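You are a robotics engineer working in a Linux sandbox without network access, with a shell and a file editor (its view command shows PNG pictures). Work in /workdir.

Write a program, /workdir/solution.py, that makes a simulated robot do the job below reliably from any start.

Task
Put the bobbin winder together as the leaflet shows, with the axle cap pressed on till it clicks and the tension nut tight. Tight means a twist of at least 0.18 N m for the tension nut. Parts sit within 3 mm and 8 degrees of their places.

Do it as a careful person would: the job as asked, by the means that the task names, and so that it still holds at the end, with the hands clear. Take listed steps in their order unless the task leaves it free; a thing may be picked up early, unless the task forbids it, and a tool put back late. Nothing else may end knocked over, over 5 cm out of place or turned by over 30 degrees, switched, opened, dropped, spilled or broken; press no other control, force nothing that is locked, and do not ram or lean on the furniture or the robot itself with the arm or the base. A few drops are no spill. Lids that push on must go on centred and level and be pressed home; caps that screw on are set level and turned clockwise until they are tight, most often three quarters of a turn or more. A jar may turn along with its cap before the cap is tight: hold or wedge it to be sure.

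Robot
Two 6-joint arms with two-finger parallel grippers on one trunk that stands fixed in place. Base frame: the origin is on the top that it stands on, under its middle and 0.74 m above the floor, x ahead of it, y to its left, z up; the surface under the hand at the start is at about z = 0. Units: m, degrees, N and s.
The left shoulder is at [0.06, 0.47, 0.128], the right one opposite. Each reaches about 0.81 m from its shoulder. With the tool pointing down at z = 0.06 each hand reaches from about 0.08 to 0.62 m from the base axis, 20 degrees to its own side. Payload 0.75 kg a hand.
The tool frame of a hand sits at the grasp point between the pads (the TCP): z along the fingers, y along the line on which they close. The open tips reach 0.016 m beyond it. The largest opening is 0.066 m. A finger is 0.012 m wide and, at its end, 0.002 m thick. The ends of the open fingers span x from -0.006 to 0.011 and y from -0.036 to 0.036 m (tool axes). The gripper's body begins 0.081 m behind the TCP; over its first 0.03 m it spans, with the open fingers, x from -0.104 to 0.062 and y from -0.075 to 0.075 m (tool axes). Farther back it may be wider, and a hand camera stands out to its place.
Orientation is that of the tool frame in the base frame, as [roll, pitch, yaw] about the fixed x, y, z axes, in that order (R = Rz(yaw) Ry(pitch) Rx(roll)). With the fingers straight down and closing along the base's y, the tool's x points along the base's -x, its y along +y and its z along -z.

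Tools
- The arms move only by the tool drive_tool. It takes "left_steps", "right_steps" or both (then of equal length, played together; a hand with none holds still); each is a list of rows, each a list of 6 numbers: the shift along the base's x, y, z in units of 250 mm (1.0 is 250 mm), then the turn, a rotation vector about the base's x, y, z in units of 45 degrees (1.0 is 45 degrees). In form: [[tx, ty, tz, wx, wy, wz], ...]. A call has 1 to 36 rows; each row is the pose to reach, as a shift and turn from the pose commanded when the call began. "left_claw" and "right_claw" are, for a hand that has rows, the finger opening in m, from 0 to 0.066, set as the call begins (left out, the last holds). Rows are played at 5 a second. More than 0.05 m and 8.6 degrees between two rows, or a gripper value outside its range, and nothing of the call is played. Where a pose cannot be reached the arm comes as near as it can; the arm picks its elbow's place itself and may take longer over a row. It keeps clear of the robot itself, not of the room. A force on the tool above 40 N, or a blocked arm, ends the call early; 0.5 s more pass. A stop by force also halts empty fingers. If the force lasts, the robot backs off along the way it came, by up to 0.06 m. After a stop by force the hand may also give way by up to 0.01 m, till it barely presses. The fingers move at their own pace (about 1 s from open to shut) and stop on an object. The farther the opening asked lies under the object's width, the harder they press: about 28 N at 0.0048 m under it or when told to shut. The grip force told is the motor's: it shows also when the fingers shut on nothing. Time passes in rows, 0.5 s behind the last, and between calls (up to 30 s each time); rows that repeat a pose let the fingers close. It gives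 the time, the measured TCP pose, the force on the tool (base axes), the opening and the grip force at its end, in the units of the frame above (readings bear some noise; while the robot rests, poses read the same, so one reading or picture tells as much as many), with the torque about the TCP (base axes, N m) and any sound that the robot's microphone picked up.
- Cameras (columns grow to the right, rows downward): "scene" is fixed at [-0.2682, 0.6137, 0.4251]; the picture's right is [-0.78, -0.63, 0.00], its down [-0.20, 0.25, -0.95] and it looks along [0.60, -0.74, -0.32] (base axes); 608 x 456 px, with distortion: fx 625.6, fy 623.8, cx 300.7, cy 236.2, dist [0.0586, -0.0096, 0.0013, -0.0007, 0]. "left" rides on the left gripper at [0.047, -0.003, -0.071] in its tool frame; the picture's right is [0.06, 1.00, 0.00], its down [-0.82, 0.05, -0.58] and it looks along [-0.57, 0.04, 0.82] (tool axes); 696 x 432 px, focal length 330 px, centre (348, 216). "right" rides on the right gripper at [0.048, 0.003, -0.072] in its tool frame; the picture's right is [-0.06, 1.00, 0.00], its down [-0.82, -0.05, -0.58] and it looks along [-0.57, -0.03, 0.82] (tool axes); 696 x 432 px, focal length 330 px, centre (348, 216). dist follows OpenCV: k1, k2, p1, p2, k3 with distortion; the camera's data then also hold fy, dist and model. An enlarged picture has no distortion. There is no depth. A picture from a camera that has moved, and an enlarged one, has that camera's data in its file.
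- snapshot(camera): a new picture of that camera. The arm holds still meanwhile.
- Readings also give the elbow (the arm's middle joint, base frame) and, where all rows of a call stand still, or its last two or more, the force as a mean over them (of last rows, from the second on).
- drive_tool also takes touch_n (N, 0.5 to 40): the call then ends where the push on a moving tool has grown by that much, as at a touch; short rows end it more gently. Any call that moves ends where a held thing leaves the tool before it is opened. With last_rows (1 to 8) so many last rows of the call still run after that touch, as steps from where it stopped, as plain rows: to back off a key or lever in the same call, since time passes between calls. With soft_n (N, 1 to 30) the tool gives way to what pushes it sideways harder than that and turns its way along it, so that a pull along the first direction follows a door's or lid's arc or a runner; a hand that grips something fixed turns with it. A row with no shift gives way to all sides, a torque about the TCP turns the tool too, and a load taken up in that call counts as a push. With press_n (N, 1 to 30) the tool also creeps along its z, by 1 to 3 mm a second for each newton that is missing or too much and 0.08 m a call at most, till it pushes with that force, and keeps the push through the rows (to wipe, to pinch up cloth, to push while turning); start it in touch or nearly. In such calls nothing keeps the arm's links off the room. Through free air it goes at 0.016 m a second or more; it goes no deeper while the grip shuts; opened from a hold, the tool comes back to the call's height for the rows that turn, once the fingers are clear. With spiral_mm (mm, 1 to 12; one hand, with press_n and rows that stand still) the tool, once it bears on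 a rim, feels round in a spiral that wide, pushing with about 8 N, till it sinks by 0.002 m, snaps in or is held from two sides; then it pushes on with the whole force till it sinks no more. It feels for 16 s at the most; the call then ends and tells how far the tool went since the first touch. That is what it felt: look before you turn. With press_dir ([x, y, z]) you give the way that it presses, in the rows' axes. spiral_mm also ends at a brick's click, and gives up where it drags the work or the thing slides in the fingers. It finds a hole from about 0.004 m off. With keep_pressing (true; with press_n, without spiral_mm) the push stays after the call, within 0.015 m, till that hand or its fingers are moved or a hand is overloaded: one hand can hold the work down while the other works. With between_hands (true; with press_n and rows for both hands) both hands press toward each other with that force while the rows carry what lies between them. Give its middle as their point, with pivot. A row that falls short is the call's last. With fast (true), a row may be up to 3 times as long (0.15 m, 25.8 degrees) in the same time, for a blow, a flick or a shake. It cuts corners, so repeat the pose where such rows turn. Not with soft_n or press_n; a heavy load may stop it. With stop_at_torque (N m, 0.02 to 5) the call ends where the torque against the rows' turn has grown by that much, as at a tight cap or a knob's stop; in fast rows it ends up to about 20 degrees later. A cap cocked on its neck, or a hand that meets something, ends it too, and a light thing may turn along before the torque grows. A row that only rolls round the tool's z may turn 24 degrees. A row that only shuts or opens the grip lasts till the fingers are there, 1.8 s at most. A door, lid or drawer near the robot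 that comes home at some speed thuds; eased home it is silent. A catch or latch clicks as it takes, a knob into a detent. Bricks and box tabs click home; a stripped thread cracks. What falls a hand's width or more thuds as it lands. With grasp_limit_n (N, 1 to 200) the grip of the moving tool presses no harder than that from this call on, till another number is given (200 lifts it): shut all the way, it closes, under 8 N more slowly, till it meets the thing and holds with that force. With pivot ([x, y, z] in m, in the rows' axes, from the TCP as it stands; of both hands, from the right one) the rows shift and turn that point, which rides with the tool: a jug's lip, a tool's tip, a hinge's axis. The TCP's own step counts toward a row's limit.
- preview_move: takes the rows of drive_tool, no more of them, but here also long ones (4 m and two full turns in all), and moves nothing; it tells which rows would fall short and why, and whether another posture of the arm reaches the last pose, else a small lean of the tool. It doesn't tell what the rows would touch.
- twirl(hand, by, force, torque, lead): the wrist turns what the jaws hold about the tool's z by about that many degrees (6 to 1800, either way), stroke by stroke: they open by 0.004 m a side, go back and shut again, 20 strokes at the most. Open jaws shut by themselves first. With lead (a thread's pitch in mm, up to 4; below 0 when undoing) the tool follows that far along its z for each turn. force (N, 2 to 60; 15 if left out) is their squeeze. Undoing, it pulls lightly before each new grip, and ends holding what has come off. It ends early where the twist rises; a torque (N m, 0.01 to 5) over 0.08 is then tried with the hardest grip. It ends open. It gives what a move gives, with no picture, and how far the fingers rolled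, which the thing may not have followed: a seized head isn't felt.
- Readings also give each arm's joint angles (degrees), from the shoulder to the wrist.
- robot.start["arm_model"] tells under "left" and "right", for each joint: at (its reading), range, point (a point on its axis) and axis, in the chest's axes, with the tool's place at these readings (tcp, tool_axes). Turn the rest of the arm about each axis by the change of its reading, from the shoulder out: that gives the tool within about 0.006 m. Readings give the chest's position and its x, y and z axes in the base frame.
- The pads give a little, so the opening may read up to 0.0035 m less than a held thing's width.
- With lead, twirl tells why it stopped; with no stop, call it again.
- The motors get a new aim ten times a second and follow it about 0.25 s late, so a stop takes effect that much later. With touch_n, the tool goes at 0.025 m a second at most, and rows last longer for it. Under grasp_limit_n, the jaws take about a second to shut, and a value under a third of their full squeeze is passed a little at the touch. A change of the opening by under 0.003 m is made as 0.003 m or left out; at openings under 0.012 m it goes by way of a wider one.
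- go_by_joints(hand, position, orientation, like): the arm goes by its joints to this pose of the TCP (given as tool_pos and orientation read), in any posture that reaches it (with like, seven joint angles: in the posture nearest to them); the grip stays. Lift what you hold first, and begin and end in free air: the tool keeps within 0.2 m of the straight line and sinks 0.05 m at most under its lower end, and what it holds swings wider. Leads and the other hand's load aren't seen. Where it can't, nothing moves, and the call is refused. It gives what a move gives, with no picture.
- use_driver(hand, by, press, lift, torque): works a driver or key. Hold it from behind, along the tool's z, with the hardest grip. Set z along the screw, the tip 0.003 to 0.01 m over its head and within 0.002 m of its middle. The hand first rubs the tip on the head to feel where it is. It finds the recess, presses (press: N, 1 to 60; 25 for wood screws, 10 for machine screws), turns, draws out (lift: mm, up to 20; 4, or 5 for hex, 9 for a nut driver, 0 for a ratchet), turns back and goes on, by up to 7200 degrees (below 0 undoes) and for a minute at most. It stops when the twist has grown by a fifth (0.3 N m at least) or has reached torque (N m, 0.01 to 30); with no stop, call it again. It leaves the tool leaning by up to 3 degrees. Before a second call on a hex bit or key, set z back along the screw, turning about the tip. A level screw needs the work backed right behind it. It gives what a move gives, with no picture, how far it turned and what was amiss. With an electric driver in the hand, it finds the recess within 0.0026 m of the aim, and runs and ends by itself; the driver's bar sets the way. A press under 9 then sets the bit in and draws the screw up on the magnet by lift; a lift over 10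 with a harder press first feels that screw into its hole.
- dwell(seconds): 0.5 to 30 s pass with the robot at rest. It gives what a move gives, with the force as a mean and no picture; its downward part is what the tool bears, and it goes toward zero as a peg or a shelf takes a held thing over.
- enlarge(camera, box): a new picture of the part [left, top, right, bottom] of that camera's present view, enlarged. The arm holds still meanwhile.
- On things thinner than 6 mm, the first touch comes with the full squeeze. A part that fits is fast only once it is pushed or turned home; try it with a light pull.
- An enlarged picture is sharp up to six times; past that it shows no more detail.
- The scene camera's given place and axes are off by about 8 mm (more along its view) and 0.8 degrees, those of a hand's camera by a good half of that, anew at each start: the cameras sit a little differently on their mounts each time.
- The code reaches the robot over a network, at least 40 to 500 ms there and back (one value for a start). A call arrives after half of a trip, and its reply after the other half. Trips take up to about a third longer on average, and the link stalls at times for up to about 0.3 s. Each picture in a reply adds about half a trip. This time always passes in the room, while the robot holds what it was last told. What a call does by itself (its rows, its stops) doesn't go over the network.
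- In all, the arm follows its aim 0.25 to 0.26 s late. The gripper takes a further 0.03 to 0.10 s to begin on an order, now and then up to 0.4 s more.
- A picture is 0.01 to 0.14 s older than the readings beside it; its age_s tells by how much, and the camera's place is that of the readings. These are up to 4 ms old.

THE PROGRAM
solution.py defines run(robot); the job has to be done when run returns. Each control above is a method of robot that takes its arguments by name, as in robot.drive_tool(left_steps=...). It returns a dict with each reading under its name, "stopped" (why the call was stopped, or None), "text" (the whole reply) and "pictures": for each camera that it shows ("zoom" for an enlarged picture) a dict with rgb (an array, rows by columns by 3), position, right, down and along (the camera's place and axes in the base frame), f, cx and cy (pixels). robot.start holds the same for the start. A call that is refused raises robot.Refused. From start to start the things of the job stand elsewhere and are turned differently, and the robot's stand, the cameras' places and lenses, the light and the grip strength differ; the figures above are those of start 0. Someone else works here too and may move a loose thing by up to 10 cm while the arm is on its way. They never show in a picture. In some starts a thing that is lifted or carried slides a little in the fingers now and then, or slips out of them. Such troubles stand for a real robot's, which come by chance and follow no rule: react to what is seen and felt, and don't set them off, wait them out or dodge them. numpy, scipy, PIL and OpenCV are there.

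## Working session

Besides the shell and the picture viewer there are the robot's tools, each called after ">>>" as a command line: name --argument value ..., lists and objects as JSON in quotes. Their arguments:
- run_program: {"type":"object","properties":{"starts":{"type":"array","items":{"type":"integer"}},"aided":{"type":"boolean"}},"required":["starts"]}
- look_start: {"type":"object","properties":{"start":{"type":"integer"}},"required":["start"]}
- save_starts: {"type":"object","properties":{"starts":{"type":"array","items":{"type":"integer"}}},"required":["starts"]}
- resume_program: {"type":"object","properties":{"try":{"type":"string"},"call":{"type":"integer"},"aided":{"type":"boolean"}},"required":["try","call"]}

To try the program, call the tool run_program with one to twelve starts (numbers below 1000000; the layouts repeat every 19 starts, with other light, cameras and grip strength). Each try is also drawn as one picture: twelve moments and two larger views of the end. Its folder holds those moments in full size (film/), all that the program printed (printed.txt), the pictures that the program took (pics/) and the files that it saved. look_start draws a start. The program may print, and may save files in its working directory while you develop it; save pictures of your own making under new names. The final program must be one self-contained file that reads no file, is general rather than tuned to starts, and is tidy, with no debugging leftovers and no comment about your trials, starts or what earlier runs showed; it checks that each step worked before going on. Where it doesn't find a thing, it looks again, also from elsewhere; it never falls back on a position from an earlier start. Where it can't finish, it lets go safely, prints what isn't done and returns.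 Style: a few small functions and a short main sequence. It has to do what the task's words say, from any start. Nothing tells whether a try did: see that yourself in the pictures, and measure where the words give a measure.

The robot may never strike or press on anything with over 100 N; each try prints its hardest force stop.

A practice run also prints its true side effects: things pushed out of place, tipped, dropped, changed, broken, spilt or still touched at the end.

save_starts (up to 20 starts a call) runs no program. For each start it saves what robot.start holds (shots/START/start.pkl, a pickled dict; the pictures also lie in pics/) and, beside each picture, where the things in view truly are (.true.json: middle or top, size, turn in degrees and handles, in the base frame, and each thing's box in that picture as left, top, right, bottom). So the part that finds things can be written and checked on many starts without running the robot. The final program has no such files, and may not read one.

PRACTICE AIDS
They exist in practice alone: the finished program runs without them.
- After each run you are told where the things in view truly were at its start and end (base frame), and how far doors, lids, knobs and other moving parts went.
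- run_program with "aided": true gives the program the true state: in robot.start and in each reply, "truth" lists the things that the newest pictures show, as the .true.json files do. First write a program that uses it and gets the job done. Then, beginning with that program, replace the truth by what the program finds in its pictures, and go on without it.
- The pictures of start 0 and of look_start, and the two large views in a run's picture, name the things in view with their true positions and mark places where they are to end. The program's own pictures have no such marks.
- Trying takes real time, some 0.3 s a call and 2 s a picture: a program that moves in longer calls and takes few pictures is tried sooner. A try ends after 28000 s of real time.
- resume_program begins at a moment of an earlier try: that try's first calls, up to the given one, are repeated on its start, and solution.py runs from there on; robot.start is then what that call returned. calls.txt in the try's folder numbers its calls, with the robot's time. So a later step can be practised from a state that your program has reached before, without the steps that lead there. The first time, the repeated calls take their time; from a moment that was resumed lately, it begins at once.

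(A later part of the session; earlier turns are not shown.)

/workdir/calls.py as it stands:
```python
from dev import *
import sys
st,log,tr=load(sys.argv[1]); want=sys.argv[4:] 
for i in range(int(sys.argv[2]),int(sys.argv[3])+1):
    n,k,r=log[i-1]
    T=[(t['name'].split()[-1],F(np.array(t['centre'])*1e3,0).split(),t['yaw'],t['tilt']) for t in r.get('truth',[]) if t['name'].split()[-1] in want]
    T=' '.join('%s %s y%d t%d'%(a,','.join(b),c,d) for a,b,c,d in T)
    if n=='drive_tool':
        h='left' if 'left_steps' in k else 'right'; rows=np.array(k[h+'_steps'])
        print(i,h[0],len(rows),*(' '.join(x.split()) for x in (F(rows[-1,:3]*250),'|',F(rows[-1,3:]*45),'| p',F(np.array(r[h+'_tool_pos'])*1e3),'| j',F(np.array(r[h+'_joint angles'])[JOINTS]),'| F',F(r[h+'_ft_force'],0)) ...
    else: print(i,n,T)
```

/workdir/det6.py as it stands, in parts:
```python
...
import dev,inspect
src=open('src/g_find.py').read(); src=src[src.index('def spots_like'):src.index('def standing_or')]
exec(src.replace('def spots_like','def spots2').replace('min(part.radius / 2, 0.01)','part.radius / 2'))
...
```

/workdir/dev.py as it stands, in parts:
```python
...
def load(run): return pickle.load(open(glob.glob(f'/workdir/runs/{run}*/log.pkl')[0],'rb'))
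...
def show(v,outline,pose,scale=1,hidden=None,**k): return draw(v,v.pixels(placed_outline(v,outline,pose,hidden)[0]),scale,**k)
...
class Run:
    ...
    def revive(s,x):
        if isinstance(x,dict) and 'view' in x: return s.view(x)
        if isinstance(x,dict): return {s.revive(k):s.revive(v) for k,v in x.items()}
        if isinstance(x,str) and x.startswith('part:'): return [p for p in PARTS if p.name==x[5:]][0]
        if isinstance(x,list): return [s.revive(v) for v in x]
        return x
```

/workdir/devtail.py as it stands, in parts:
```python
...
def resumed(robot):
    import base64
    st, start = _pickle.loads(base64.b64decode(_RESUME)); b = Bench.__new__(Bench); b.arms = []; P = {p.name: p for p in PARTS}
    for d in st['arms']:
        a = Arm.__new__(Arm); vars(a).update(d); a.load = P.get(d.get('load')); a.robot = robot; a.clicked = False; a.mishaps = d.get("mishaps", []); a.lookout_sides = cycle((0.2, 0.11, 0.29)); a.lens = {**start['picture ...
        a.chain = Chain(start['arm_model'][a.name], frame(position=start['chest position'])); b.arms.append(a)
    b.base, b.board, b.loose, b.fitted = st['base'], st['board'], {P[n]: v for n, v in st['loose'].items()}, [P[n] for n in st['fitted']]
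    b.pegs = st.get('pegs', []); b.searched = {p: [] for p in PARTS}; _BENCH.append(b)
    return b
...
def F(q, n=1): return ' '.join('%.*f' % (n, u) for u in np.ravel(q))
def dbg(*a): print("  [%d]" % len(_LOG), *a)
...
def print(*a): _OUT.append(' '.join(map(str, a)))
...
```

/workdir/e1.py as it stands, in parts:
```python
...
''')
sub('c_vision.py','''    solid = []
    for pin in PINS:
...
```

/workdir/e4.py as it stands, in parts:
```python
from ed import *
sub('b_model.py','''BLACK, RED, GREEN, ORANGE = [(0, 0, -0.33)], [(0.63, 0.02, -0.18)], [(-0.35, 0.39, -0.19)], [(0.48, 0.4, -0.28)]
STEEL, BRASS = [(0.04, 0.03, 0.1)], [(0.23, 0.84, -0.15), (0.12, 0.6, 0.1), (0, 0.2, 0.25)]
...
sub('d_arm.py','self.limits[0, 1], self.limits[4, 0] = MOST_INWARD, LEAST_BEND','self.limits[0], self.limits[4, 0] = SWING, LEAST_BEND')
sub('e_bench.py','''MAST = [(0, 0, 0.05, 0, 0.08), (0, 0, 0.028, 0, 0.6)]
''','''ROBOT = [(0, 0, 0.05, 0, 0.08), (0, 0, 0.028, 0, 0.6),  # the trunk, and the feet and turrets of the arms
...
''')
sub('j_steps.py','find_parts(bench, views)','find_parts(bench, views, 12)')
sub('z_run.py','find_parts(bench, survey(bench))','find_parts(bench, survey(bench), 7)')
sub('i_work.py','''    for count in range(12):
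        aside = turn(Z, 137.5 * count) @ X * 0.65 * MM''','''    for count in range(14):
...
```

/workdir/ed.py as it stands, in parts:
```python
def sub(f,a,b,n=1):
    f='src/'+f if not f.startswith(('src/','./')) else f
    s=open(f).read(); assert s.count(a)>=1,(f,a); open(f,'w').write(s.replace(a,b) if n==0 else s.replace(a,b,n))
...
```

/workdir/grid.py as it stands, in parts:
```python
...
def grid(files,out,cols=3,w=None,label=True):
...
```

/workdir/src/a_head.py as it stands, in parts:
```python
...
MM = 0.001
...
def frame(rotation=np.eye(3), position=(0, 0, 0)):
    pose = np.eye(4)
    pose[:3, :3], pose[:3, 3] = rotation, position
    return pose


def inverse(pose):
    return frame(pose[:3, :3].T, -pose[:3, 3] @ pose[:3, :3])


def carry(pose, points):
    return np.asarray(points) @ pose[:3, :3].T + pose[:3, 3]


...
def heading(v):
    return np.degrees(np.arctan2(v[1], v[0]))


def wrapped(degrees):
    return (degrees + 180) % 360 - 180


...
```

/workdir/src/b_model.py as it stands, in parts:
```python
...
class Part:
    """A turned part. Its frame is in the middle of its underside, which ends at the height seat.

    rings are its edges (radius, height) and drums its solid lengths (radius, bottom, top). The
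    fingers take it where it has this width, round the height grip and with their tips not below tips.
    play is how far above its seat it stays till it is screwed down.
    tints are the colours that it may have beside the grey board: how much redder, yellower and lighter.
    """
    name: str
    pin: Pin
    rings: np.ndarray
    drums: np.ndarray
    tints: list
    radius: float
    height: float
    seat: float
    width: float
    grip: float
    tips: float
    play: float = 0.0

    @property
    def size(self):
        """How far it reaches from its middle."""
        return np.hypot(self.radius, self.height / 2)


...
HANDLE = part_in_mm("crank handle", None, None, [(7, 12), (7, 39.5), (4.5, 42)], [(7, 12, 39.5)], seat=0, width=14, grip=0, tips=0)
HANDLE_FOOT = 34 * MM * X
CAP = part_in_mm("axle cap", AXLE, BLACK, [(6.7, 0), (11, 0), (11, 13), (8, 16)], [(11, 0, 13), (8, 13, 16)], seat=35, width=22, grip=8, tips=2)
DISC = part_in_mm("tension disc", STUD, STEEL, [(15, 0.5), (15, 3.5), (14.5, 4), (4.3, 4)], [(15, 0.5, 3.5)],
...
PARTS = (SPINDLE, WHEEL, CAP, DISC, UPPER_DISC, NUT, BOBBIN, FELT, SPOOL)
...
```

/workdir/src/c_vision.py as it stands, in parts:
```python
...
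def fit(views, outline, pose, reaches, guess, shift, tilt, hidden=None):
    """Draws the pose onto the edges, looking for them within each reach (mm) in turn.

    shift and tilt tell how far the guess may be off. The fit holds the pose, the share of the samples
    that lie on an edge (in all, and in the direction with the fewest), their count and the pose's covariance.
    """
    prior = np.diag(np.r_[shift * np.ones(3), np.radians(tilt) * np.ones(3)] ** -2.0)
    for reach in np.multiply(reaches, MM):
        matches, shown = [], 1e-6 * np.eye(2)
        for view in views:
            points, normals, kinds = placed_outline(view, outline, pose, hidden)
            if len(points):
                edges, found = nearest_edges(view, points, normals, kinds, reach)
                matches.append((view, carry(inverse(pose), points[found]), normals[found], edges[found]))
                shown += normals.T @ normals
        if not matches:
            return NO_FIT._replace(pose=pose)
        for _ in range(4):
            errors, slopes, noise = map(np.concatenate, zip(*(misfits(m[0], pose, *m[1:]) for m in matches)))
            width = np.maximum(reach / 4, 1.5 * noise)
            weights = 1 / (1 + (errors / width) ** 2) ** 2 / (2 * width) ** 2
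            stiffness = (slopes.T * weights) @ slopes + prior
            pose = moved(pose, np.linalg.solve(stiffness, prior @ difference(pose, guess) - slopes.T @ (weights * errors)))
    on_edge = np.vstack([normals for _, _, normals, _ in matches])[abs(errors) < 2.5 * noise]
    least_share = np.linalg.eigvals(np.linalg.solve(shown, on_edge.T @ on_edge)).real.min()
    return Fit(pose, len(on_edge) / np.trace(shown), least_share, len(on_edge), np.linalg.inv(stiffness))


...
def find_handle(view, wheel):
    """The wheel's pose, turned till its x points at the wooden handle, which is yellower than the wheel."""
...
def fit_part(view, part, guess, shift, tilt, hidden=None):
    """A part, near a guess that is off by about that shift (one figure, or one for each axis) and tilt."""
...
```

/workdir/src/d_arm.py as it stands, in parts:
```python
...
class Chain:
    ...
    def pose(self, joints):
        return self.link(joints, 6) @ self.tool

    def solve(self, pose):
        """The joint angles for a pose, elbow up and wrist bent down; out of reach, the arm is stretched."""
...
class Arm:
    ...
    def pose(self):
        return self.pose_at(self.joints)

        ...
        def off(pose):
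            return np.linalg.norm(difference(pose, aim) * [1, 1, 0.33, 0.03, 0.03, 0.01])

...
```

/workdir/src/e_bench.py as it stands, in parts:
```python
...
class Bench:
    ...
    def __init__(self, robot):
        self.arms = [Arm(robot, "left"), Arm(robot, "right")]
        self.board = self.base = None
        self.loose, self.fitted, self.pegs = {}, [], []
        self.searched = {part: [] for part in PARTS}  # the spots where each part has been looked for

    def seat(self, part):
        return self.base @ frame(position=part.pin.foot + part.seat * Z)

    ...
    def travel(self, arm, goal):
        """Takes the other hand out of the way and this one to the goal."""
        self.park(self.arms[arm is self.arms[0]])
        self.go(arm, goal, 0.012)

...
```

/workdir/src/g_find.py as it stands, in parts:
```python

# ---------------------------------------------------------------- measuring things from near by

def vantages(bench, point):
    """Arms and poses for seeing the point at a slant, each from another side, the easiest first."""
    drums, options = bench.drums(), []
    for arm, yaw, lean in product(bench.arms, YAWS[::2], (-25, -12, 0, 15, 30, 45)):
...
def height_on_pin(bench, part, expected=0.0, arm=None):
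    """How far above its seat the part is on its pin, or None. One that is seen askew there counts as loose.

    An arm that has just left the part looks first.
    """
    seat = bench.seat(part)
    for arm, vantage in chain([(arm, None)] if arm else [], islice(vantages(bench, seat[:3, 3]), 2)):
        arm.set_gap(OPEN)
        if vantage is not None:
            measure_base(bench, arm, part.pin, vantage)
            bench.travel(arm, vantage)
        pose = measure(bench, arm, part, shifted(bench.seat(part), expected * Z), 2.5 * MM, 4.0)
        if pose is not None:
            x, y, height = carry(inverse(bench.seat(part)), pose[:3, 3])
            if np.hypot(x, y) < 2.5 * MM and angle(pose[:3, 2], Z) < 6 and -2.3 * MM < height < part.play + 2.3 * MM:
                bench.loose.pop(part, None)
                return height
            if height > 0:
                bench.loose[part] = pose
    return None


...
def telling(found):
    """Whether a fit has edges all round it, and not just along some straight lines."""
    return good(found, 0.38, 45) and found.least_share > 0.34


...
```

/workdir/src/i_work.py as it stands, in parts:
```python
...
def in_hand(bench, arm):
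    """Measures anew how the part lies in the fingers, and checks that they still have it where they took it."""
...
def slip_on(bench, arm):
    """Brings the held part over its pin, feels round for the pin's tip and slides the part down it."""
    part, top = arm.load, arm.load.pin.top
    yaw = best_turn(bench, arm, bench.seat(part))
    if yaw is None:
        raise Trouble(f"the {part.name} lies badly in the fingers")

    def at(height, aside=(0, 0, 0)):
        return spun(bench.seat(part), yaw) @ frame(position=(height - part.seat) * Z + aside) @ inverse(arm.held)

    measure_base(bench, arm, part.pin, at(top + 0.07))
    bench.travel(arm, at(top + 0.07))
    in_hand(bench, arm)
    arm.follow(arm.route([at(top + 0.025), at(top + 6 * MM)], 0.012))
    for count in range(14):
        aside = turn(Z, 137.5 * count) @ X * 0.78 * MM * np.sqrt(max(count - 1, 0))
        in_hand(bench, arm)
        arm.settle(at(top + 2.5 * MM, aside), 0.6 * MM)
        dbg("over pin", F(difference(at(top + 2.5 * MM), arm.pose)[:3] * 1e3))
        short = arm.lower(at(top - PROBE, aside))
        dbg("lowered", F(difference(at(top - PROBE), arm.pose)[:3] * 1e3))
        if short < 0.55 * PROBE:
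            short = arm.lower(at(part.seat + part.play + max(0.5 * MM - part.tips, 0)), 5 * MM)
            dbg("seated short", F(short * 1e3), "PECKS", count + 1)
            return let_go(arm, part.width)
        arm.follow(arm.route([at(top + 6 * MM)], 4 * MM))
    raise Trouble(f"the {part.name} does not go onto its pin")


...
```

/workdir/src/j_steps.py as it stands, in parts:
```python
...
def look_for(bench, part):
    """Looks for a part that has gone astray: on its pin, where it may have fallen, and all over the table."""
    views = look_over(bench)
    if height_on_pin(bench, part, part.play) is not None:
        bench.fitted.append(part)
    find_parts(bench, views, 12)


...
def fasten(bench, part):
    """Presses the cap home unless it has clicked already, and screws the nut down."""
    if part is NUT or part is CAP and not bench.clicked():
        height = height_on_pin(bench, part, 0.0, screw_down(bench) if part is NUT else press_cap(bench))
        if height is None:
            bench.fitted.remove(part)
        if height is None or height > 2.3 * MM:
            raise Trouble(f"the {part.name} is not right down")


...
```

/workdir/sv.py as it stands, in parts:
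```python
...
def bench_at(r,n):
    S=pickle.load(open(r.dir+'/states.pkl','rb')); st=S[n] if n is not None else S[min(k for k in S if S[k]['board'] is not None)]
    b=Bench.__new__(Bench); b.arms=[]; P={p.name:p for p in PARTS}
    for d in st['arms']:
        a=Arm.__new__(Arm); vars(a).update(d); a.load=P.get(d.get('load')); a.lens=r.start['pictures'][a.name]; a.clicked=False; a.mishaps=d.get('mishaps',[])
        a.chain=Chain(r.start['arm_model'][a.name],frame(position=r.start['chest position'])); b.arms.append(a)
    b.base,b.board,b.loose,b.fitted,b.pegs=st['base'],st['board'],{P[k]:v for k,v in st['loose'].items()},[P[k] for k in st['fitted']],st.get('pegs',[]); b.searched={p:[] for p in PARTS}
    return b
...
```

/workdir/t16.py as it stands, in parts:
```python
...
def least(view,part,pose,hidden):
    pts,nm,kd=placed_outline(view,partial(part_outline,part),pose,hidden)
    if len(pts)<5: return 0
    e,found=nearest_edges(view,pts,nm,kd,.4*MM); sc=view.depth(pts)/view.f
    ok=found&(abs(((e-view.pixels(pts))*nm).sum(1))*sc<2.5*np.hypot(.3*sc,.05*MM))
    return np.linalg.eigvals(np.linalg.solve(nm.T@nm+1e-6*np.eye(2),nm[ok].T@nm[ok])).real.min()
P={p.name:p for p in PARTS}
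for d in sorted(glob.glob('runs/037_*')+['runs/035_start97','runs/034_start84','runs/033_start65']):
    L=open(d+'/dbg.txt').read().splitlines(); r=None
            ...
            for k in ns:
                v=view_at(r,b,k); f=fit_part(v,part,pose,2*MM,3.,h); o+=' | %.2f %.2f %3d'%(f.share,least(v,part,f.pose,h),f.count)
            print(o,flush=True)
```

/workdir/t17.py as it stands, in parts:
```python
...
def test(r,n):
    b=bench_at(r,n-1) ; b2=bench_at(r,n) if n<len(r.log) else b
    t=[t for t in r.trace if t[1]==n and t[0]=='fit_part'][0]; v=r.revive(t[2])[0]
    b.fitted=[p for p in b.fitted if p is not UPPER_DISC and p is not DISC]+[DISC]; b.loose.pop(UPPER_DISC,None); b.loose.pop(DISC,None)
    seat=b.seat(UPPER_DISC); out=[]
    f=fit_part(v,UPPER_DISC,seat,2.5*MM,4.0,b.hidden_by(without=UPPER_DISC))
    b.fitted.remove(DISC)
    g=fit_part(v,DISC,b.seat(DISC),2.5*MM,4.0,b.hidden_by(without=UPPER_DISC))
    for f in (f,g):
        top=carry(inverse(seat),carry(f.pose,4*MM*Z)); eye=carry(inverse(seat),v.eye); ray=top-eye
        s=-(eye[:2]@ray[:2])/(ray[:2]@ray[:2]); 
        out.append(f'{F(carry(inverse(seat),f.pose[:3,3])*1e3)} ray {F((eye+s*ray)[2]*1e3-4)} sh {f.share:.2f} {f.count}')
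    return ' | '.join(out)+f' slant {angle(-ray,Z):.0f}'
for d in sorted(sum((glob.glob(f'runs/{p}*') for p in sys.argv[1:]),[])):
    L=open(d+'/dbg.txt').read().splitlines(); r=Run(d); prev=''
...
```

```bash
cd /workdir && sed -i 's/1e-6\*np.eye(2),nm\[ok\].T@nm\[ok\])).real.min()/1e-6*np.eye(2),nm[ok].T@nm[ok])).real.min(), np.linalg.eigvalsh(nm[ok].T@nm[ok])[0]/' t16.py && sed -i "s/' | %.2f %.2f %3d'%(f.share,least(v,part,f.pose,h),f.count)/' | %.2f %.2f %.1f %3d'%(f.share,*least(v,part,f.pose,h),f.count)/; s/'runs\/033_start65'/'runs\/033_start65','runs\/038_start103'/; s/if len(pts)<5: return 0/if len(pts)<5: return 0,0/" t16.py && timeout 560 python3 t16.py | cut -c5- | sed 's/  */ /g'
```

```text
start65 66 on nut 396.8 273.9 42.6 OK | 0.75 0.66 37.9 99 | 0.68 0.60 28.5 101
start84 66 on nut 399.1 273.5 42.6 OK | 0.77 0.70 39.9 100 | 0.72 0.68 32.9 107
start97 53 n disc 423.8 -143.6 60.9 OK | 0.82 0.04 0.0 171 | 0.58 0.33 1.2 122
start97 444 n disc 438.9 208.1 105.4 -- | 0.58 0.59 1.1 108 | 0.95 0.40 0.6 198
start0 109 pindle 357.8 -140.6 114.2 -- | 0.57 0.48 48.7 136 | 0.43 0.40 31.1 132
start0 212 pindle 357.3 -141.1 111.8 OK | 0.57 0.49 48.9 136 | 0.44 0.43 27.4 137
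start0 1006 bobbin 288.8 -259.0 91.5 OK | 0.74 0.69 58.7 128 | 0.61 0.60 33.1 109
start1 117 pindle 251.0 -187.0 109.3 OK | 0.63 0.53 74.5 166 | 0.54 0.52 40.7 153
start1 248 le cap 187.4 -202.4 89.5 OK | 0.71 0.66 32.8 90 | 0.78 0.73 48.4 99
start1 674 spool 354.9 -172.4 90.2 OK | 0.93 0.89 128.3 264 | 0.84 0.80 91.2 239
start11 223 le cap 230.7 -149.1 89.9 OK | 0.75 0.69 46.0 94 | 0.74 0.68 17.0 93
start11 439 on nut 285.5 199.9 89.9 OK | 0.74 0.70 37.3 104 | 0.77 0.75 38.9 110
start3 219 le cap 258.0 -187.4 180.0 OK | 0.64 0.56 33.0 82 | 0.63 0.53 33.2 83
start3 247 le cap 176.4 5.4 90.2 OK | 0.56 0.48 39.5 82 | 0.66 0.55 36.8 85
start3 667 spool 309.2 118.8 89.6 OK | 0.83 0.72 72.9 229 | 0.92 0.87 116.4 261
start3 690 spool 172.1 12.6 89.9 OK | 0.79 0.69 85.2 243 | 0.93 0.91 123.4 257
start3 718 spool 180.8 26.7 89.9 OK | 0.80 0.72 101.3 259 | 0.92 0.87 126.5 261
start4 751 bobbin 73.9 49.9 122.2 -- | 0.59 0.31 4.3 99 | 0.68 0.00 0.0 90
start4 891 bobbin 335.4 322.8 116.3 -- | 0.49 0.30 5.4 101 | 0.22 0.17 13.0 36 | 0.59 0.28 4.9 122
start4 1071 bobbin 163.3 315.2 82.8 -- | 0.63 0.21 3.8 130 | 0.25 0.22 6.9 45 | 0.12 0.08 5.7 21
start4 1122 bobbin 395.1 249.8 110.7 -- | 0.35 0.18 6.5 62 | 0.63 0.12 2.1 129
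start4 1249 bobbin 398.7 106.0 109.9 -- | 0.69 0.14 2.5 142 | 0.27 0.26 10.7 48 | 0.40 0.09 1.9 73
start4 1305 bobbin 160.4 47.3 90.2 OK | 0.48 0.15 2.6 98 | 0.16 0.12 8.4 28 | 0.54 0.20 3.5 111
start4 1387 spool 243.5 184.1 90.1 OK | 0.89 0.75 81.3 254 | 0.82 0.70 67.0 224
start6 111 pindle 346.1 -255.5 107.2 OK | 0.58 0.49 64.6 157 | 0.56 0.44 65.0 155
start6 321 on nut 250.8 -28.7 44.3 OK | 0.72 0.64 40.3 87 | 0.84 0.79 48.3 102
start6 714 spool 326.8 -340.7 59.8 -- | 0.73 0.14 7.7 183 | 0.09 0.06 9.8 28 | 0.63 0.14 9.9 173
start6 909 spool 235.8 -200.0 89.6 OK | 0.85 0.75 72.6 232 | 0.83 0.80 120.1 266
start7 284 pindle 308.8 -274.8 107.1 -- | 0.53 0.51 44.5 150 | 0.55 0.48 50.4 122
start7 1010 pindle 303.6 -276.7 92.7 OK | 0.50 0.39 36.4 128 | 0.55 0.44 46.0 132
start7 1434 spool 243.7 -208.2 89.9 OK | 0.88 0.82 113.8 250 | 0.74 0.67 82.6 239
start9 113 pindle 171.8 -205.5 106.9 OK | 0.60 0.48 70.3 146 | 0.58 0.46 71.0 159
start9 243 le cap 227.2 -149.2 89.6 OK | 0.59 0.53 34.5 74 | 0.78 0.74 48.3 100
start9 399 on nut 250.3 208.9 180.0 OK | 0.65 0.57 38.1 91 | 0.61 0.54 39.1 89
start9 423 on nut 230.0 -66.7 89.7 OK | 0.62 0.53 30.1 93 | 0.73 0.64 35.4 100
start9 840 bobbin 290.3 -138.4 89.5 OK | 0.83 0.57 20.1 151 | 0.67 0.48 33.8 116
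start9 930 l felt 213.4 206.2 18.9 OK | 0.87 0.78 93.0 235 | 0.84 0.76 92.1 225
start9 1015 spool 290.9 -181.3 90.3 OK | 0.80 0.72 89.6 259 | 0.90 0.80 91.4 258
start103 58 n disc 87.5 40.3 117.9 OK | 0.93 0.77 1.2 194
start103 69 on nut 398.3 273.1 42.3 OK | 0.73 0.69 30.3 108
```

```bash
cd /workdir && python3 - <<'EOF'
from ed import *
sub('c_vision.py','np.linalg.solve(shown, on_edge.T @ on_edge)','np.linalg.solve(shown + 12 * np.eye(2), on_edge.T @ on_edge)')
sub('c_vision.py','''    shift and tilt tell how far the guess may be off. The fit holds the pose, the share of the samples
    that lie on an edge (in all, and in the direction with the fewest), their count and the pose's covariance.
''','''    shift and tilt tell how far the guess may be off. The fit holds the pose, the share of the samples
    that lie on an edge, that share in the weakest direction (where a dozen more samples are reckoned
    as missing, so that a few don't count for much), their count and the pose's covariance.
''')
sub('g_find.py','found.least_share > 0.34','found.least_share > 0.27')
sub('g_find.py','''    seat = bench.seat(part)
    for arm, vantage in chain([(arm, None)] if arm else [], islice(vantages(bench, seat[:3, 3]), 2)):''','''    lowest, highest = -min(part.height / 3, SEAT_DOUBT), part.play + SEAT_DOUBT
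    for arm, vantage in chain([(arm, None)] if arm else [], islice(vantages(bench, bench.seat(part)[:3, 3]), 2)):''')
sub('g_find.py','-2.3 * MM < height < part.play + 2.3 * MM:','lowest < height < highest:')
sub('g_find.py','''# ---------------------------------------------------------------- measuring things from near by
''','''# ---------------------------------------------------------------- measuring things from near by

SEAT_DOUBT = 2.3 * MM  # how far the measured height of a part on its pin may be off

''')
sub('j_steps.py','height > 2.3 * MM','height > SEAT_DOUBT')
sub('j_steps.py','    if height_on_pin(bench, part, part.play) is not None:','    if part in bench.offered and height_on_pin(bench, part, part.play) is not None:')
sub('e_bench.py','''        self.searched =''','''        self.offered = set()  # the parts that have been brought over their pins
        self.searched =''')
sub('i_work.py','''    bench.travel(arm, at(top + 0.07))
    in_hand(bench, arm)
''','''    bench.travel(arm, at(top + 0.07))
    in_hand(bench, arm)
    bench.offered.add(part)
''')
sub('b_model.py','seat=35, width=22, grip=8, tips=2)','seat=35, width=22, grip=8, tips=2, play=1)')
sub('b_model.py','till it is screwed down','till it is fastened')
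sub('./devtail.py',"b.searched = {p: [] for p in PARTS};","b.searched = {p: [] for p in PARTS}; b.offered = set(PARTS);")
sub('./sv.py',"b.searched={p:[] for p in PARTS}","b.searched={p:[] for p in PARTS}; b.offered=set()")
EOF
sed -n '/STROKE/,$p' runs/038*105*/dbg.txt | grep -v "\] path" | cut -c1-110 | grep -B14 -A16 "come off" | head -60
```

```text
  [252]    turn False -0.04 24.1 -1.8 0.3 1.4
  [253]    turn False 0.01 24.1 -1.1 0.7 2.4
  [257] stroke -0.0 1.0 0.7 0.04 24.5
  [258]    turn False -0.03 24.5 -0.4 0.6 0.0
  [259]    turn False -0.02 24.1 -0.2 0.1 -0.5
  [260]    turn False -0.08 24.1 -0.1 -0.4 -0.9
  [268] stroke -2.1 -0.6 -1.2 0.07 24.5
  [269]    turn False -0.07 22.8 -7.0 1.2 -1.7
  [270]    turn False 0.02 22.4 -6.9 0.3 -2.3
  [271]    turn False -0.07 22.4 -3.2 -0.4 -2.8
  [275] stroke 3.8 -2.2 1.1 0.01 24.1
  [276]    turn False 0.13 24.1 4.0 -5.8 0.3
  [277]    turn False 0.11 24.1 2.9 -7.0 -0.6
  [278]    turn False -0.06 24.1 1.3 -7.1 -0.6
the fingers have come off the tension nut; trying again
  [280] TROUBLE the fingers have come off the tension nut
  [283] STROKE left 26 67.5 14
  [289] base moved -0.8 -1.2 0.9 0.25 0.28 0.74 share 0.97 221 sd 0.05 0.07 0.29 sight 132
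  [295] stroke -0.9 0.5 -1.3 0.05 24.8
  [296]    turn False -0.03 24.8 0.1 0.2 -1.9
  [297]    turn False -0.00 24.8 0.8 -0.3 -1.8
  [298]    turn False 0.08 24.8 0.8 -0.8 -1.7
  [302] stroke -0.6 0.3 0.0 0.02 24.5
  [303]    turn False 0.12 24.5 0.5 0.3 -0.5
  [304]    turn False 0.05 24.5 1.0 -0.3 -0.5
  [305]    turn False 0.14 24.5 1.0 -1.0 -0.8
  [309] stroke -1.1 -0.3 -0.1 0.03 24.1
  [310]    twist 0.00 24.1 -1.2 0.7 -0.0
  [311]    twist -0.04 24.1 -1.1 0.7 0.0
  [312]    twist -0.03 24.1 -1.2 0.7 -0.2
  [313]    twist 0.01 24.1 -1.2 0.7 -0.2
  [314]    twist 0.07 24.1 -0.9 0.8 -0.3
```

```bash
cd /workdir && grep -E "PLAN|PICK|SET DOWN|TROUBLE|FOUND|look over|STROKE|PECKS" runs/038*109*/dbg.txt | cut -c1-150 | tail -n +10
```

```text
  [61] PLAN tyred spindle ('right', np.int64(30), 24, '1.5')
  [100] seated short 9.6 PECKS 4
  [105] PLAN crank wheel None
  [105] PICK crank wheel ('right', np.int64(165), 0, '-4.0')
  [116] SET DOWN crank wheel 376.2 -147.7 6.3 tilt 0.1 lean 0.0
  [127] FOUND crank wheel 376.0 -147.1 20.7 tilt 0.0
  [127] PLAN crank wheel ('right', np.int64(345), -34, '3.5')
  [163] seated short 10.9 PECKS 2
  [168] PLAN axle cap ('left', np.int64(285), 0, '0.0')
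  [193] seated short 0.5 PECKS 1
  [210] PLAN tension disc ('left', np.int64(330), -24, '1.8')
  [232] seated short 3.6 PECKS 1
  [237] PLAN second tension disc ('left', np.int64(15), 24, '1.7')
  [245] TROUBLE the left arm was stopped: stopped in row 6 (left hand): the held thing left the tool; the commanded pose is now the measured one
  [267] look over 0.5 -0.8 -1.9 -0.04 0.26 -0.21 0.90 322
  [319] FOUND second tension disc 342.4 212.6 16.5 tilt 0.0
  [319] PLAN second tension disc ('left', np.int64(345), 24, '1.6')
  [340] seated short 2.8 PECKS 1
  [345] PLAN tension nut ('right', np.int64(90), -12, '1.1')
  [367] seated short 0.3 PECKS 1
  [372] STROKE right -20 112.5 18
  [565] PLAN bobbin ('right', np.int64(75), 24, '1.5')
  [587] seated short -2.9 PECKS 1
  [592] PLAN spool felt ('left', np.int64(315), 12, '0.4')
  [618] seated short 2.6 PECKS 1
  [626] PLAN thread spool ('left', np.int64(300), 12, '0.5')
  [647] seated short -1.0 PECKS 1
```

```bash
cd /workdir && python3 calls.py 038_start105 256 279 | cut -c1-170; grep -E "STROKE|\] stroke" runs/038*105*/dbg.txt | cut -c3-40 | paste -sd'|'
```

```text
256 r 14 7.3 7.2 -4.1 | -2.2 2.8 96.9 | p 152.5 3.1 68.8 | j 72.6 46.0 53.0 16.0 103.2 45.9 | F -3 -13 -0 T -0.08 g 0.0381 
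257 r 2 0.0 -0.0 0.0 | -0.0 0.0 0.0 | p 152.1 4.3 68.5 | j 72.7 46.3 52.5 15.8 103.4 45.5 | F -1 -6 0 T -0.08 g 0.0245 
258 r 6 0.9 -5.6 4.3 | 1.1 -1.0 -37.8 | p 150.0 -0.1 65.6 | j 69.5 34.3 74.5 23.8 81.6 72.8 | F 4 13 -2 T 0.14 g 0.0245 
259 r 4 -6.5 -1.4 -1.1 | 0.5 -0.6 -29.3 | p 147.0 -2.5 63.6 | j 69.8 25.6 89.4 26.6 63.4 96.4 | F 4 11 -2 T 0.15 g 0.0241 
260 r 4 -2.4 -1.0 -1.0 | 0.3 -1.0 -29.9 | p 144.2 -3.6 61.9 | j 73.4 18.8 100.5 21.4 45.8 128.8 | F 4 13 -6 T 0.07 g 0.0241 
261 r 2 1.0 0.2 -2.2 | -0.4 -0.2 0.3 | p 144.2 -3.6 61.9 | j 73.5 18.8 100.5 21.3 45.8 128.8 | F -0 7 0 T -0.15 g 0.0241 
262 r 2 0.1 0.0 -0.0 | -0.0 0.0 0.0 | p 144.3 -4.8 61.6 | j 73.5 18.8 100.5 21.1 46.1 128.8 | F 1 3 -3 T -0.02 g 0.0384 
263 r 14 6.4 8.1 -1.0 | -2.0 3.6 96.9 | p 152.9 3.7 67.8 | j 72.6 46.2 52.9 15.7 103.1 45.5 | F -3 -12 0 T -0.11 g 0.0384 
264 r 1 -2.4 -3.2 -2.9 | -1.1 0.5 -0.8 | p 151.3 2.7 66.8 | j 72.7 46.2 53.2 16.0 103.2 45.6 | F 0 -2 2 T 0.08 g 0.0384 
265 r 1 1.6 3.1 3.6 | 0.8 -0.3 -0.1 | p 151.3 3.7 67.7 | j 72.7 46.4 52.7 16.2 103.4 45.7 | F -4 -14 -1 T 0.05 g 0.0384 
266 r 1 0.8 -1.7 6.8 | 0.6 -0.5 -0.0 | p 151.4 3.7 67.8 | j 72.7 46.4 52.7 16.1 103.4 45.7 | F 4 12 -1 T 0.06 g 0.0384 
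267 r 1 0.7 0.1 0.4 | 0.1 -0.1 -0.1 | p 152.3 3.5 66.2 | j 72.7 46.3 52.9 15.8 103.1 45.7 | F 5 17 -1 T 0.07 g 0.0384 
268 r 2 0.0 -0.0 0.0 | -0.0 0.0 0.0 | p 150.1 2.7 66.7 | j 73.0 46.3 52.9 15.6 103.4 46.1 | F 2 6 -0 T 0.03 g 0.0245 
269 r 5 0.5 -4.5 -1.7 | 0.9 -0.4 -37.3 | p 143.5 0.6 63.9 | j 70.2 34.6 74.5 24.3 81.8 73.3 | F 3 15 -0 T 0.11 g 0.0228 
270 r 4 -6.4 -1.6 -1.3 | 0.5 -0.6 -29.3 | p 140.3 -2.2 61.9 | j 70.4 25.5 89.9 27.1 62.9 96.8 | F 4 16 -0 T 0.21 g 0.0224 
271 r 4 -2.3 -1.2 -1.1 | 0.3 -1.0 -29.9 | p 141.0 -3.5 60.1 | j 73.6 19.1 100.4 21.9 46.0 129.0 | F 4 15 -2 T 0.11 g 0.0224 
272 r 2 -0.7 -0.0 -4.1 | -0.6 0.2 0.2 | p 141.1 -3.6 60.2 | j 73.7 19.0 100.5 21.7 45.9 129.4 | F 1 7 -1 T -0.07 g 0.0224 
273 r 2 0.1 0.0 -0.0 | -0.0 0.0 0.0 | p 141.4 -3.9 60.1 | j 73.7 18.9 100.5 21.6 46.0 129.4 | F 2 9 -3 T -0.05 g 0.0384 
274 r 14 7.9 8.7 1.2 | -1.3 3.3 97.1 | p 151.9 3.5 68.5 | j 72.6 46.1 53.0 16.1 103.1 45.7 | F -4 -15 -1 T -0.07 g 0.0384 
275 r 2 0.0 -0.0 0.0 | -0.0 0.0 0.0 | p 155.9 1.0 69.0 | j 72.3 46.2 52.8 15.5 103.8 45.6 | F -0 -8 2 T 0.0 g 0.0241 
276 r 6 1.4 -6.1 4.5 | 0.9 -1.1 -37.9 | p 154.4 -6.5 66.1 | j 69.0 34.2 74.5 23.2 83.0 73.1 | F 5 5 1 T 0.28 g 0.0241 
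277 r 4 -6.5 -1.5 -1.3 | 0.5 -0.7 -29.3 | p 150.1 -9.7 63.8 | j 69.2 25.2 89.9 25.9 64.6 96.9 | F 5 1 2 T 0.34 g 0.0241 
278 r 4 -2.3 -1.1 -1.1 | 0.3 -1.1 -30.0 | p 145.6 -10.4 62.5 | j 72.9 18.5 100.6 21.4 47.7 128.7 | F 3 2 0 T 0.15 g 0.0241 
279 r 2 2.0 -6.5 -1.8 | -1.8 0.4 0.5 | p 145.7 -10.4 62.5 | j 73.1 18.4 100.7 20.7 47.4 129.6 | F 1 7 -0 T -0.05 g 0.0241 
[239] STROKE right 26 30.0 14|[250] stroke -1.5 0.0 -0.2 0.08 24.1|[257] stroke -0.0 1.0 0.7 0.04 24.5|[268] stroke -2.1 -0.6 -1.2 0.07 24.5|[275] stroke 3.8 -2.2 1.1 0.01 24.1|[283] STROKE left 26 67.5 14|[295] stroke -0.9 0.5 -1.3 0.05 24.8|[302] stroke -0.6 0.3 0.0 0.02 24.5|[309] stroke -1.1 -0.3 -0.1 0.03 24.1|[323] stroke -0.8 0.9 0.3 0.05 24.1|[337] stroke -1.3 0.3 -0.7 0.04 24.1|[343] stroke -1.7 0.3 0.5 0.03 24.8|[357] stroke -1.7 0.6 -0.3 0.06 24.5|[370] stroke -2.1 -0.3 -0.7 0.02 24.8|[377] stroke -1.9 0.2 -0.1 0.05 24.8|[390] stroke -1.5 0.8 0.3 0.01 24.1|[397] stroke -1.7 0.7 -0.4 0.07 24.5|[405] stroke -2.3 -0.6 -0.5 0.05 24.8|[418] stroke -1.8 -0.0 0.3 0.01 24.8|[426] stroke -1.7 0.6 -0.2 -0.02 24.8|[433] stroke -2.2 0.2 -0.8 0.01 24.1|[453] stroke -1.5 1.3 -1.3 0.01 24.1|[467] stroke -1.7 0.6 0.5 0.02 24.1|[480] stroke -2.2 -0.2 1.1 0.03 24.5|[495] stroke -1.6 0.3 -0.7 0.05 24.5|[503] stroke -2.1 0.4 -0.8 0.05 24.8|[510] stroke -2.0 1.2 -1.1 -0.00 24.8|[517] stroke -2.1 0.9 -0.3 -0.00 24.8|[522] stroke -2.7 0.4 -0.2 0.05 24.5|[536] stroke -2.8 0.5 0.0 0.06 24.1|[543] stroke -3.0 -0.0 -0.3 -0.02 24.5|[552] stroke -2.7 0.4 -0.7 0.03 24.5|[559] stroke -2.5 0.5 -0.3 0.03 24.5|[567] stroke -2.6 0.7 -0.5 0.05 24.5
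```

```bash
cd /workdir && ls runs/038_start109 runs/038_start109/film | head -30; cat stats.py | head -30; cat runs/038_start109/printed.txt | head; grep -l "crank" runs/038_start109/*.* 
```

```text
runs/038_start109:
calls.txt
dbg.txt
film
film.png
log.pkl
pics
printed.txt
solution.py
states.pkl

runs/038_start109/film:
00_0s.png
01_50s.png
02_92s.png
03_136s.png
04_195s.png
05_277s.png
06_343s.png
07_488s.png
08_671s.png
09_830s.png
10_970s.png
11_1121s.png
import sys,glob,re
for d in sorted(sum((glob.glob(f'runs/{a}*') for a in sys.argv[1:]),[])):
    out=[]; cur=''
    for l in open(d+'/dbg.txt'):
        w=l.split()
        if len(w)<2: continue
        if w[1] in('PLAN','PICK'):
            m=re.search(r"(\w+) \('(\w+)', (?:np.int64\()?(\d+)\)?, (-?\d+), '([\d.]+)'",l); cur=(m[1][:3]+':'+m[2][0]+m[4]) if m else 'none'
        if 'PECKS' in w: out.append(cur+('' if w[-1]=='1' else '*'+w[-1]))
        if w[1]=='TROUBLE': out.append('!'+cur[:3]+'('+' '.join(w[-3:])+')')
        if w[1]=='press': out.append('p'+w[2])
    print(d[5:],*out)
the left arm was stopped: stopped in row 6 (left hand): the held thing left the tool; the commanded pose is now the measured one; trying again
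The bobbin winder is put together.
runs/038_start109/dbg.txt
runs/038_start109/log.pkl
runs/038_start109/solution.py
runs/038_start109/states.pkl
```

```bash
cd /workdir && cat > t18.py <<'EOF'
from sv import *
import re,sys
for d in sorted(sum((glob.glob(f'runs/{p}*') for p in sys.argv[1:]),[])):
    L=open(d+'/dbg.txt').read().splitlines(); r=Run(d)
    i=max(i for i,l in enumerate(L) if 'PLAN crank' in l); l=next(l for l in L[i:] if 'seated' in l); n=int(l.split()[0][1:-1])
    b=bench_at(r,n); a=[a for a in b.arms if a.load][0]; w=a.pose@a.held
    l=next(l for l in L[L.index(l):] if 'measure crank' in l); m=int(l.split()[0][1:-1]); t=[t for t in r.trace if t[1]==m and t[0]=='fit_part'][0]
    p=find_handle(r.revive(t[2])[0],t[4][0])
    print(d[5:],d and int(d.split('start')[1])%19,F(wrapped(heading(w[:3,0])-heading(b.base[:3,0])),0),F(wrapped(heading(p[:3,0])-heading(b.base[:3,0])),0),end=' |')
EOF
python3 t18.py 034 035 038 | sed 's/  */ /g; s/_start/:/g'
```

```text
034:72 15 -0 -0 |034:73 16 -0 -0 |034:74 17 0 -8 |034:75 18 -0 -0 |034:77 1 0 0 |034:78 2 -0 -2 |034:79 3 -0 0 |034:80 4 -0 -2 |034:81 5 0 4 |034:82 6 -0 -2 |Traceback (most recent call last):
  File "/workdir/t18.py", line 5, in <module>
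    i=max(i for i,l in enumerate(L) if 'PLAN crank' in l); l=next(l for l in L[i:] if 'seated' in l); n=int(l.split()[0][1:-1])
ValueError: max() iterable argument is empty
```

```bash
cd /workdir && sed -i "s/; r=Run(d)$/; r=Run(d)\n    if not any('PLAN crank' in l for l in L): continue/" t18.py && python3 t18.py 034_start84 035 038 | sed 's/  */ /g; s/_start/:/g'
```

```text
034:84 8 -0 -2 |035:101 6 -0 -0 |035:83 7 -0 -0 |035:85 9 0 -2 |035:86 10 0 8 |035:87 11 0 -0 |035:88 12 0 -2 |035:89 13 -0 -0 |035:90 14 -45 -42 |035:94 18 -0 0 |035:95 0 0 -2 |035:96 1 0 4 |035:97 2 -0 -0 |038:102 7 0 -0 |038:103 8 -0 -2 |038:104 9 0 -2 |038:105 10 -0 0 |038:106 11 -0 6 |038:107 12 -0 -6 |038:108 13 0 0 |038:109 14 -0 -16 |038:110 15 -0 6 |038:111 16 0 -0 |038:112 17 0 0 |038:116 2 -0 0 |
```

```bash
cd /workdir && ls start0 start0/pics shots | head -40 | paste -sd' '; python3 - <<'EOF'
import json,glob
f=sorted(glob.glob('/workdir/shots/*/pics/*scene*.true.json'))[0]; d=json.load(open(f)); print(f, type(d))
for t in (d if isinstance(d,list) else d.get('things',d)): print(str(t)[:260])
EOF
```

```text
shots: 0 1 10 11 12 13 14 15 16 17 18 2 3 4 5 6 7 8 9  start0: pics  start0/pics: 000_left.json 000_left.png 000_right.json 000_right.png 000_scene.json 000_scene.png
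/workdir/shots/0/pics/000_scene.true.json <class 'dict'>
{'name': 'winder base', 'centre': [0.233, -0.012, 0.042], 'size': [0.22, 0.125, 0.072], 'yaw': 132.0, 'tilt': 0, 'foot_top_z': [0.006, 0.078], 'box': [251, 270, 351, 379]}
{'name': 'crank wheel', 'centre': [0.364, -0.224, 0.027], 'size': [0.09, 0.09, 0.042], 'yaw': -129.0, 'tilt': 0, 'foot_top_z': [0.006, 0.048], 'box': [289, 250, 339, 283]}
{'name': 'tyred spindle', 'centre': [0.268, -0.295, 0.027], 'size': [0.025, 0.025, 0.041], 'yaw': 55.0, 'tilt': 0, 'foot_top_z': [0.006, 0.047], 'box': [374, 253, 388, 277]}
{'name': 'brass bobbin', 'centre': [0.219, -0.2, 0.02], 'size': [0.02, 0.019, 0.012], 'yaw': -89.0, 'tilt': 0, 'foot_top_z': [0.014, 0.026], 'box': [370, 285, 383, 296]}
{'name': 'tension disc', 'centre': [0.28, 0.221, 0.016], 'size': [0.03, 0.029, 0.004], 'yaw': -89.0, 'tilt': 0, 'foot_top_z': [0.014, 0.018], 'box': [127, 384, 155, 401]}
{'name': 'tension disc', 'centre': [0.281, 0.151, 0.016], 'size': [0.03, 0.029, 0.004], 'yaw': -89.0, 'tilt': 0, 'foot_top_z': [0.014, 0.018], 'box': [173, 360, 198, 375]}
{'name': 'spool felt', 'centre': [0.355, 0.223, 0.017], 'size': [0.04, 0.038, 0.005], 'yaw': -89.0, 'tilt': 0, 'foot_top_z': [0.014, 0.019], 'box': [84, 362, 119, 382]}
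{'name': 'thread spool', 'centre': [0.401, 0.022, 0.034], 'size': [0.031, 0.029, 0.056], 'yaw': -130.0, 'tilt': 0, 'foot_top_z': [0.006, 0.062], 'box': [185, 277, 208, 319]}
{'name': 'axle cap', 'centre': [0.129, -0.238, 0.014], 'size': [0.022, 0.022, 0.016], 'yaw': 19.0, 'tilt': 0, 'foot_top_z': [0.006, 0.022], 'box': [430, 295, 445, 308]}
{'name': 'tension nut', 'centre': [0.388, 0.303, 0.008], 'size': [0.026, 0.026, 0.015], 'yaw': 83.0, 'tilt': 0, 'foot_top_z': [0.0, 0.015]}
{'name': 'bobbin winder board', 'centre': [0.285, -0.029, 0.009], 'size': [0.6, 0.33, 0.018], 'yaw': -89.0, 'tilt': 0, 'foot_top_z': [0.0, 0.018], 'box': [69, 249, 455, 477]}
{'name': 'bobbin winder leaflet', 'centre': [0.578, -0.042, 0.133], 'size': [0.42, 0.193, 0.265], 'yaw': -88.0, 'tilt': 0, 'foot_top_z': [0.0, 0.265], 'box': [3, 119, 272, 338]}
{'name': 'blue toddler t-shirt', 'centre': [0.339, -0.506, 0.032], 'corners': [[0.24, -0.471, 0.002], [0.41, -0.606, 0.004], [0.44, -0.557, 0.004], [0.292, -0.389, 0.008]], 'top_z': 0.111, 'own_corners': [[0.418, -0.501, 0.001], [0.346, -0.51, 0.001], [0.29, -
```

View /workdir/runs/038_start109/film.png

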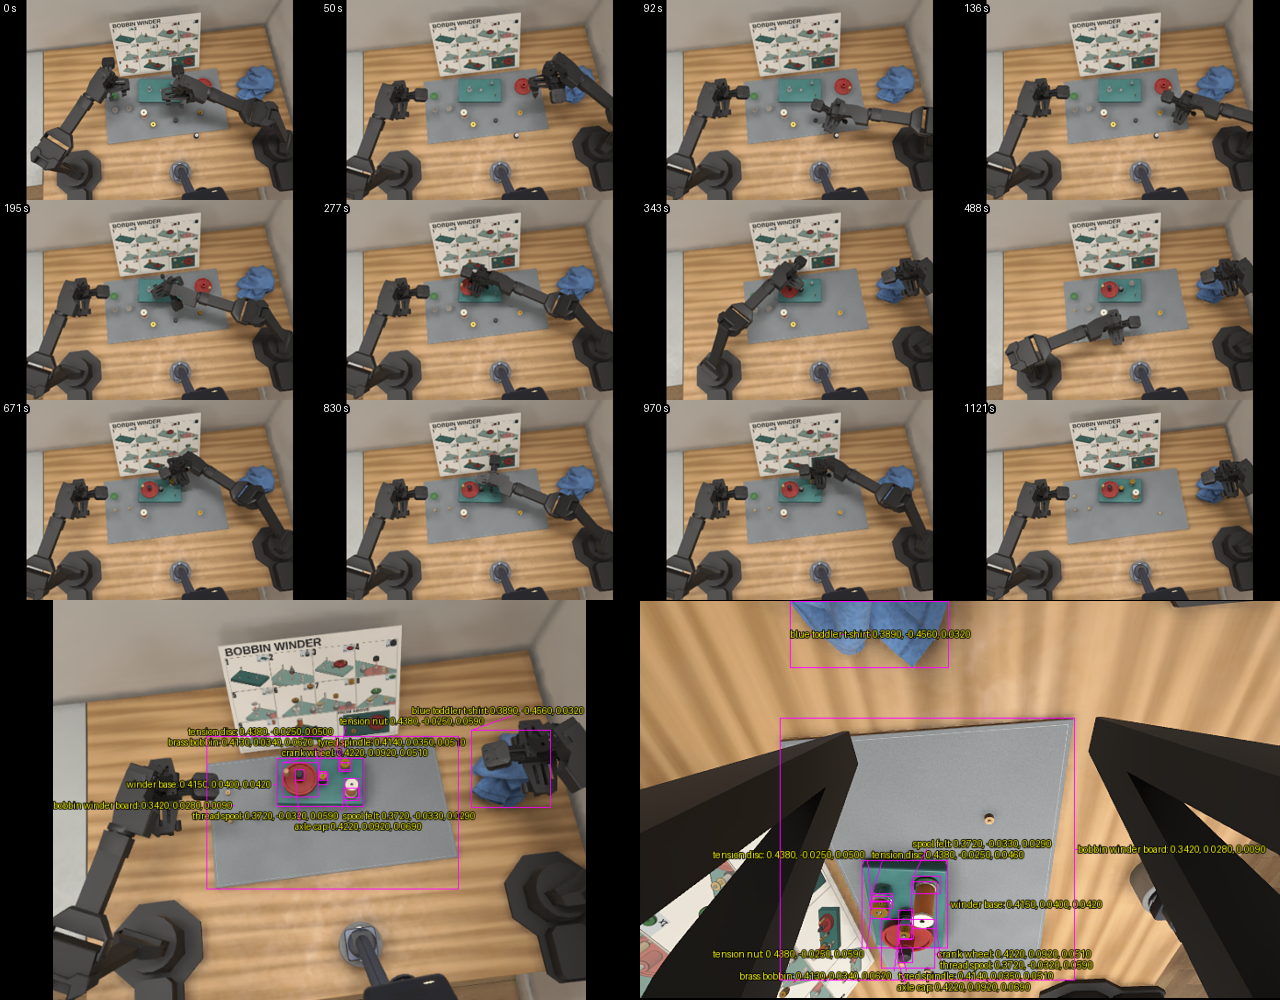

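```bash
cd /workdir && cat > t19.py <<'EOF'
from sv import *
import re,sys
ims=[]
for d in sorted(sum((glob.glob(f'runs/{p}*') for p in sys.argv[1:]),[])):
    L=open(d+'/dbg.txt').read().splitlines(); r=Run(d)
    if not any('PLAN crank' in l for l in L): continue
    i=max(i for i,l in enumerate(L) if 'PLAN crank' in l); ms=[int(l.split()[0][1:-1]) for l in L[i:] if 'measure crank' in l]
    o=d[9:]
    for m in (ms[1],ms[2],ms[-1]):
        t=[t for t in r.trace if t[1]==m and t[0]=='fit_part'][0]; v=r.revive(t[2])[0]; b=bench_at(r,m-1)
        p=find_handle(v,t[4][0]) if m!=ms[2] else t[4][0]; g=p@frame(position=HANDLE_FOOT); f=fit_part(v,HANDLE,g,np.array([3,3,.5])*MM,0.5)
        h=carry(inverse(p),carry(f.pose,30*MM*Z)); o+=f' | {heading(h):.0f} r{np.hypot(*h[:2])*1e3:.0f} {f.share:.2f} {f.count}'
        if m==ms[-1]: o+=f' => {wrapped(heading(p[:3,0])-heading(b.base[:3,0])+heading(h)):.0f}'; ims.append(show(v,partial(part_outline,HANDLE),f.pose))
    print(o)
grid(ims[:12],'v/a.png',4,400)
EOF
python3 t19.py 038 035 034_start74
```

```text
start74 | -0 r34 0.69 75 | 0 r34 0.61 65 | 2 r34 0.66 71 => -6
start101 | -2 r34 0.67 71 | -2 r34 0.71 75 | -2 r34 0.70 71 => -2
start83 | 0 r35 0.60 66 | 1 r35 0.61 67 | 1 r34 0.64 70 => 1
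start85 | 2 r34 0.78 80 | 2 r34 0.62 65 | 2 r34 0.64 67 => -0
start86 | -2 r34 0.62 66 | -2 r34 0.65 69 | -2 r34 0.63 67 => 6
start87 | -2 r34 0.56 61 | -2 r34 0.62 66 | -2 r34 0.68 73 => -2
start88 | -3 r34 0.65 70 | -3 r34 0.69 74 | -1 r34 0.71 76 => -3
start89 | -0 r34 0.76 42 | -0 r34 0.75 39 | -0 r34 0.67 38 => -0
start90 | 5 r38 0.45 49 | 4 r35 0.49 44 | -0 r35 0.60 66 => -42
start94 | 1 r35 0.57 63 | 0 r36 0.52 57 | -0 r34 0.68 75 => -0
start95 | -1 r34 0.50 51 | -1 r34 0.62 60 | -1 r34 0.57 62 => -3
start96 | 1 r35 0.55 61 | 1 r35 0.58 64 | -0 r34 0.61 67 => 4
start97 | -3 r34 0.66 50 | -3 r34 0.59 46 | -3 r34 0.62 48 => -3
start102 | -0 r35 0.58 64 | -0 r35 0.56 62 | 0 r34 0.61 67 => 0
start103 | -2 r34 0.57 42 | -1 r34 0.60 45 | -0 r34 0.72 76 => -2
start104 | 2 r34 0.68 69 | 2 r34 0.57 54 | 2 r34 0.67 70 => 0
start105 | -2 r34 0.62 67 | -2 r34 0.61 66 | -2 r34 0.61 66 => -2
start106 | -2 r34 0.64 68 | -2 r34 0.59 63 | -2 r34 0.69 67 => 4
start107 | -1 r34 0.56 27 | -1 r34 0.77 46 | -0 r34 0.73 24 => -6
start108 | 2 r34 0.80 67 | 1 r34 0.70 32 | 1 r34 0.88 57 => 1
start109 | -1 r34 0.44 48 | -2 r36 0.43 47 | 1 r34 0.68 65 => -15
start110 | 1 r34 0.63 67 | 1 r34 0.62 66 | 0 r34 0.57 60 => 6
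start111 | 2 r34 0.63 40 | 1 r34 0.64 41 | 1 r34 0.68 43 => 1
start112 | -0 r35 0.54 59 | -0 r35 0.57 62 | -0 r34 0.64 70 => -0
start116 | -2 r34 0.63 68 | -2 r34 0.63 67 | -1 r34 0.59 63 => -1
```

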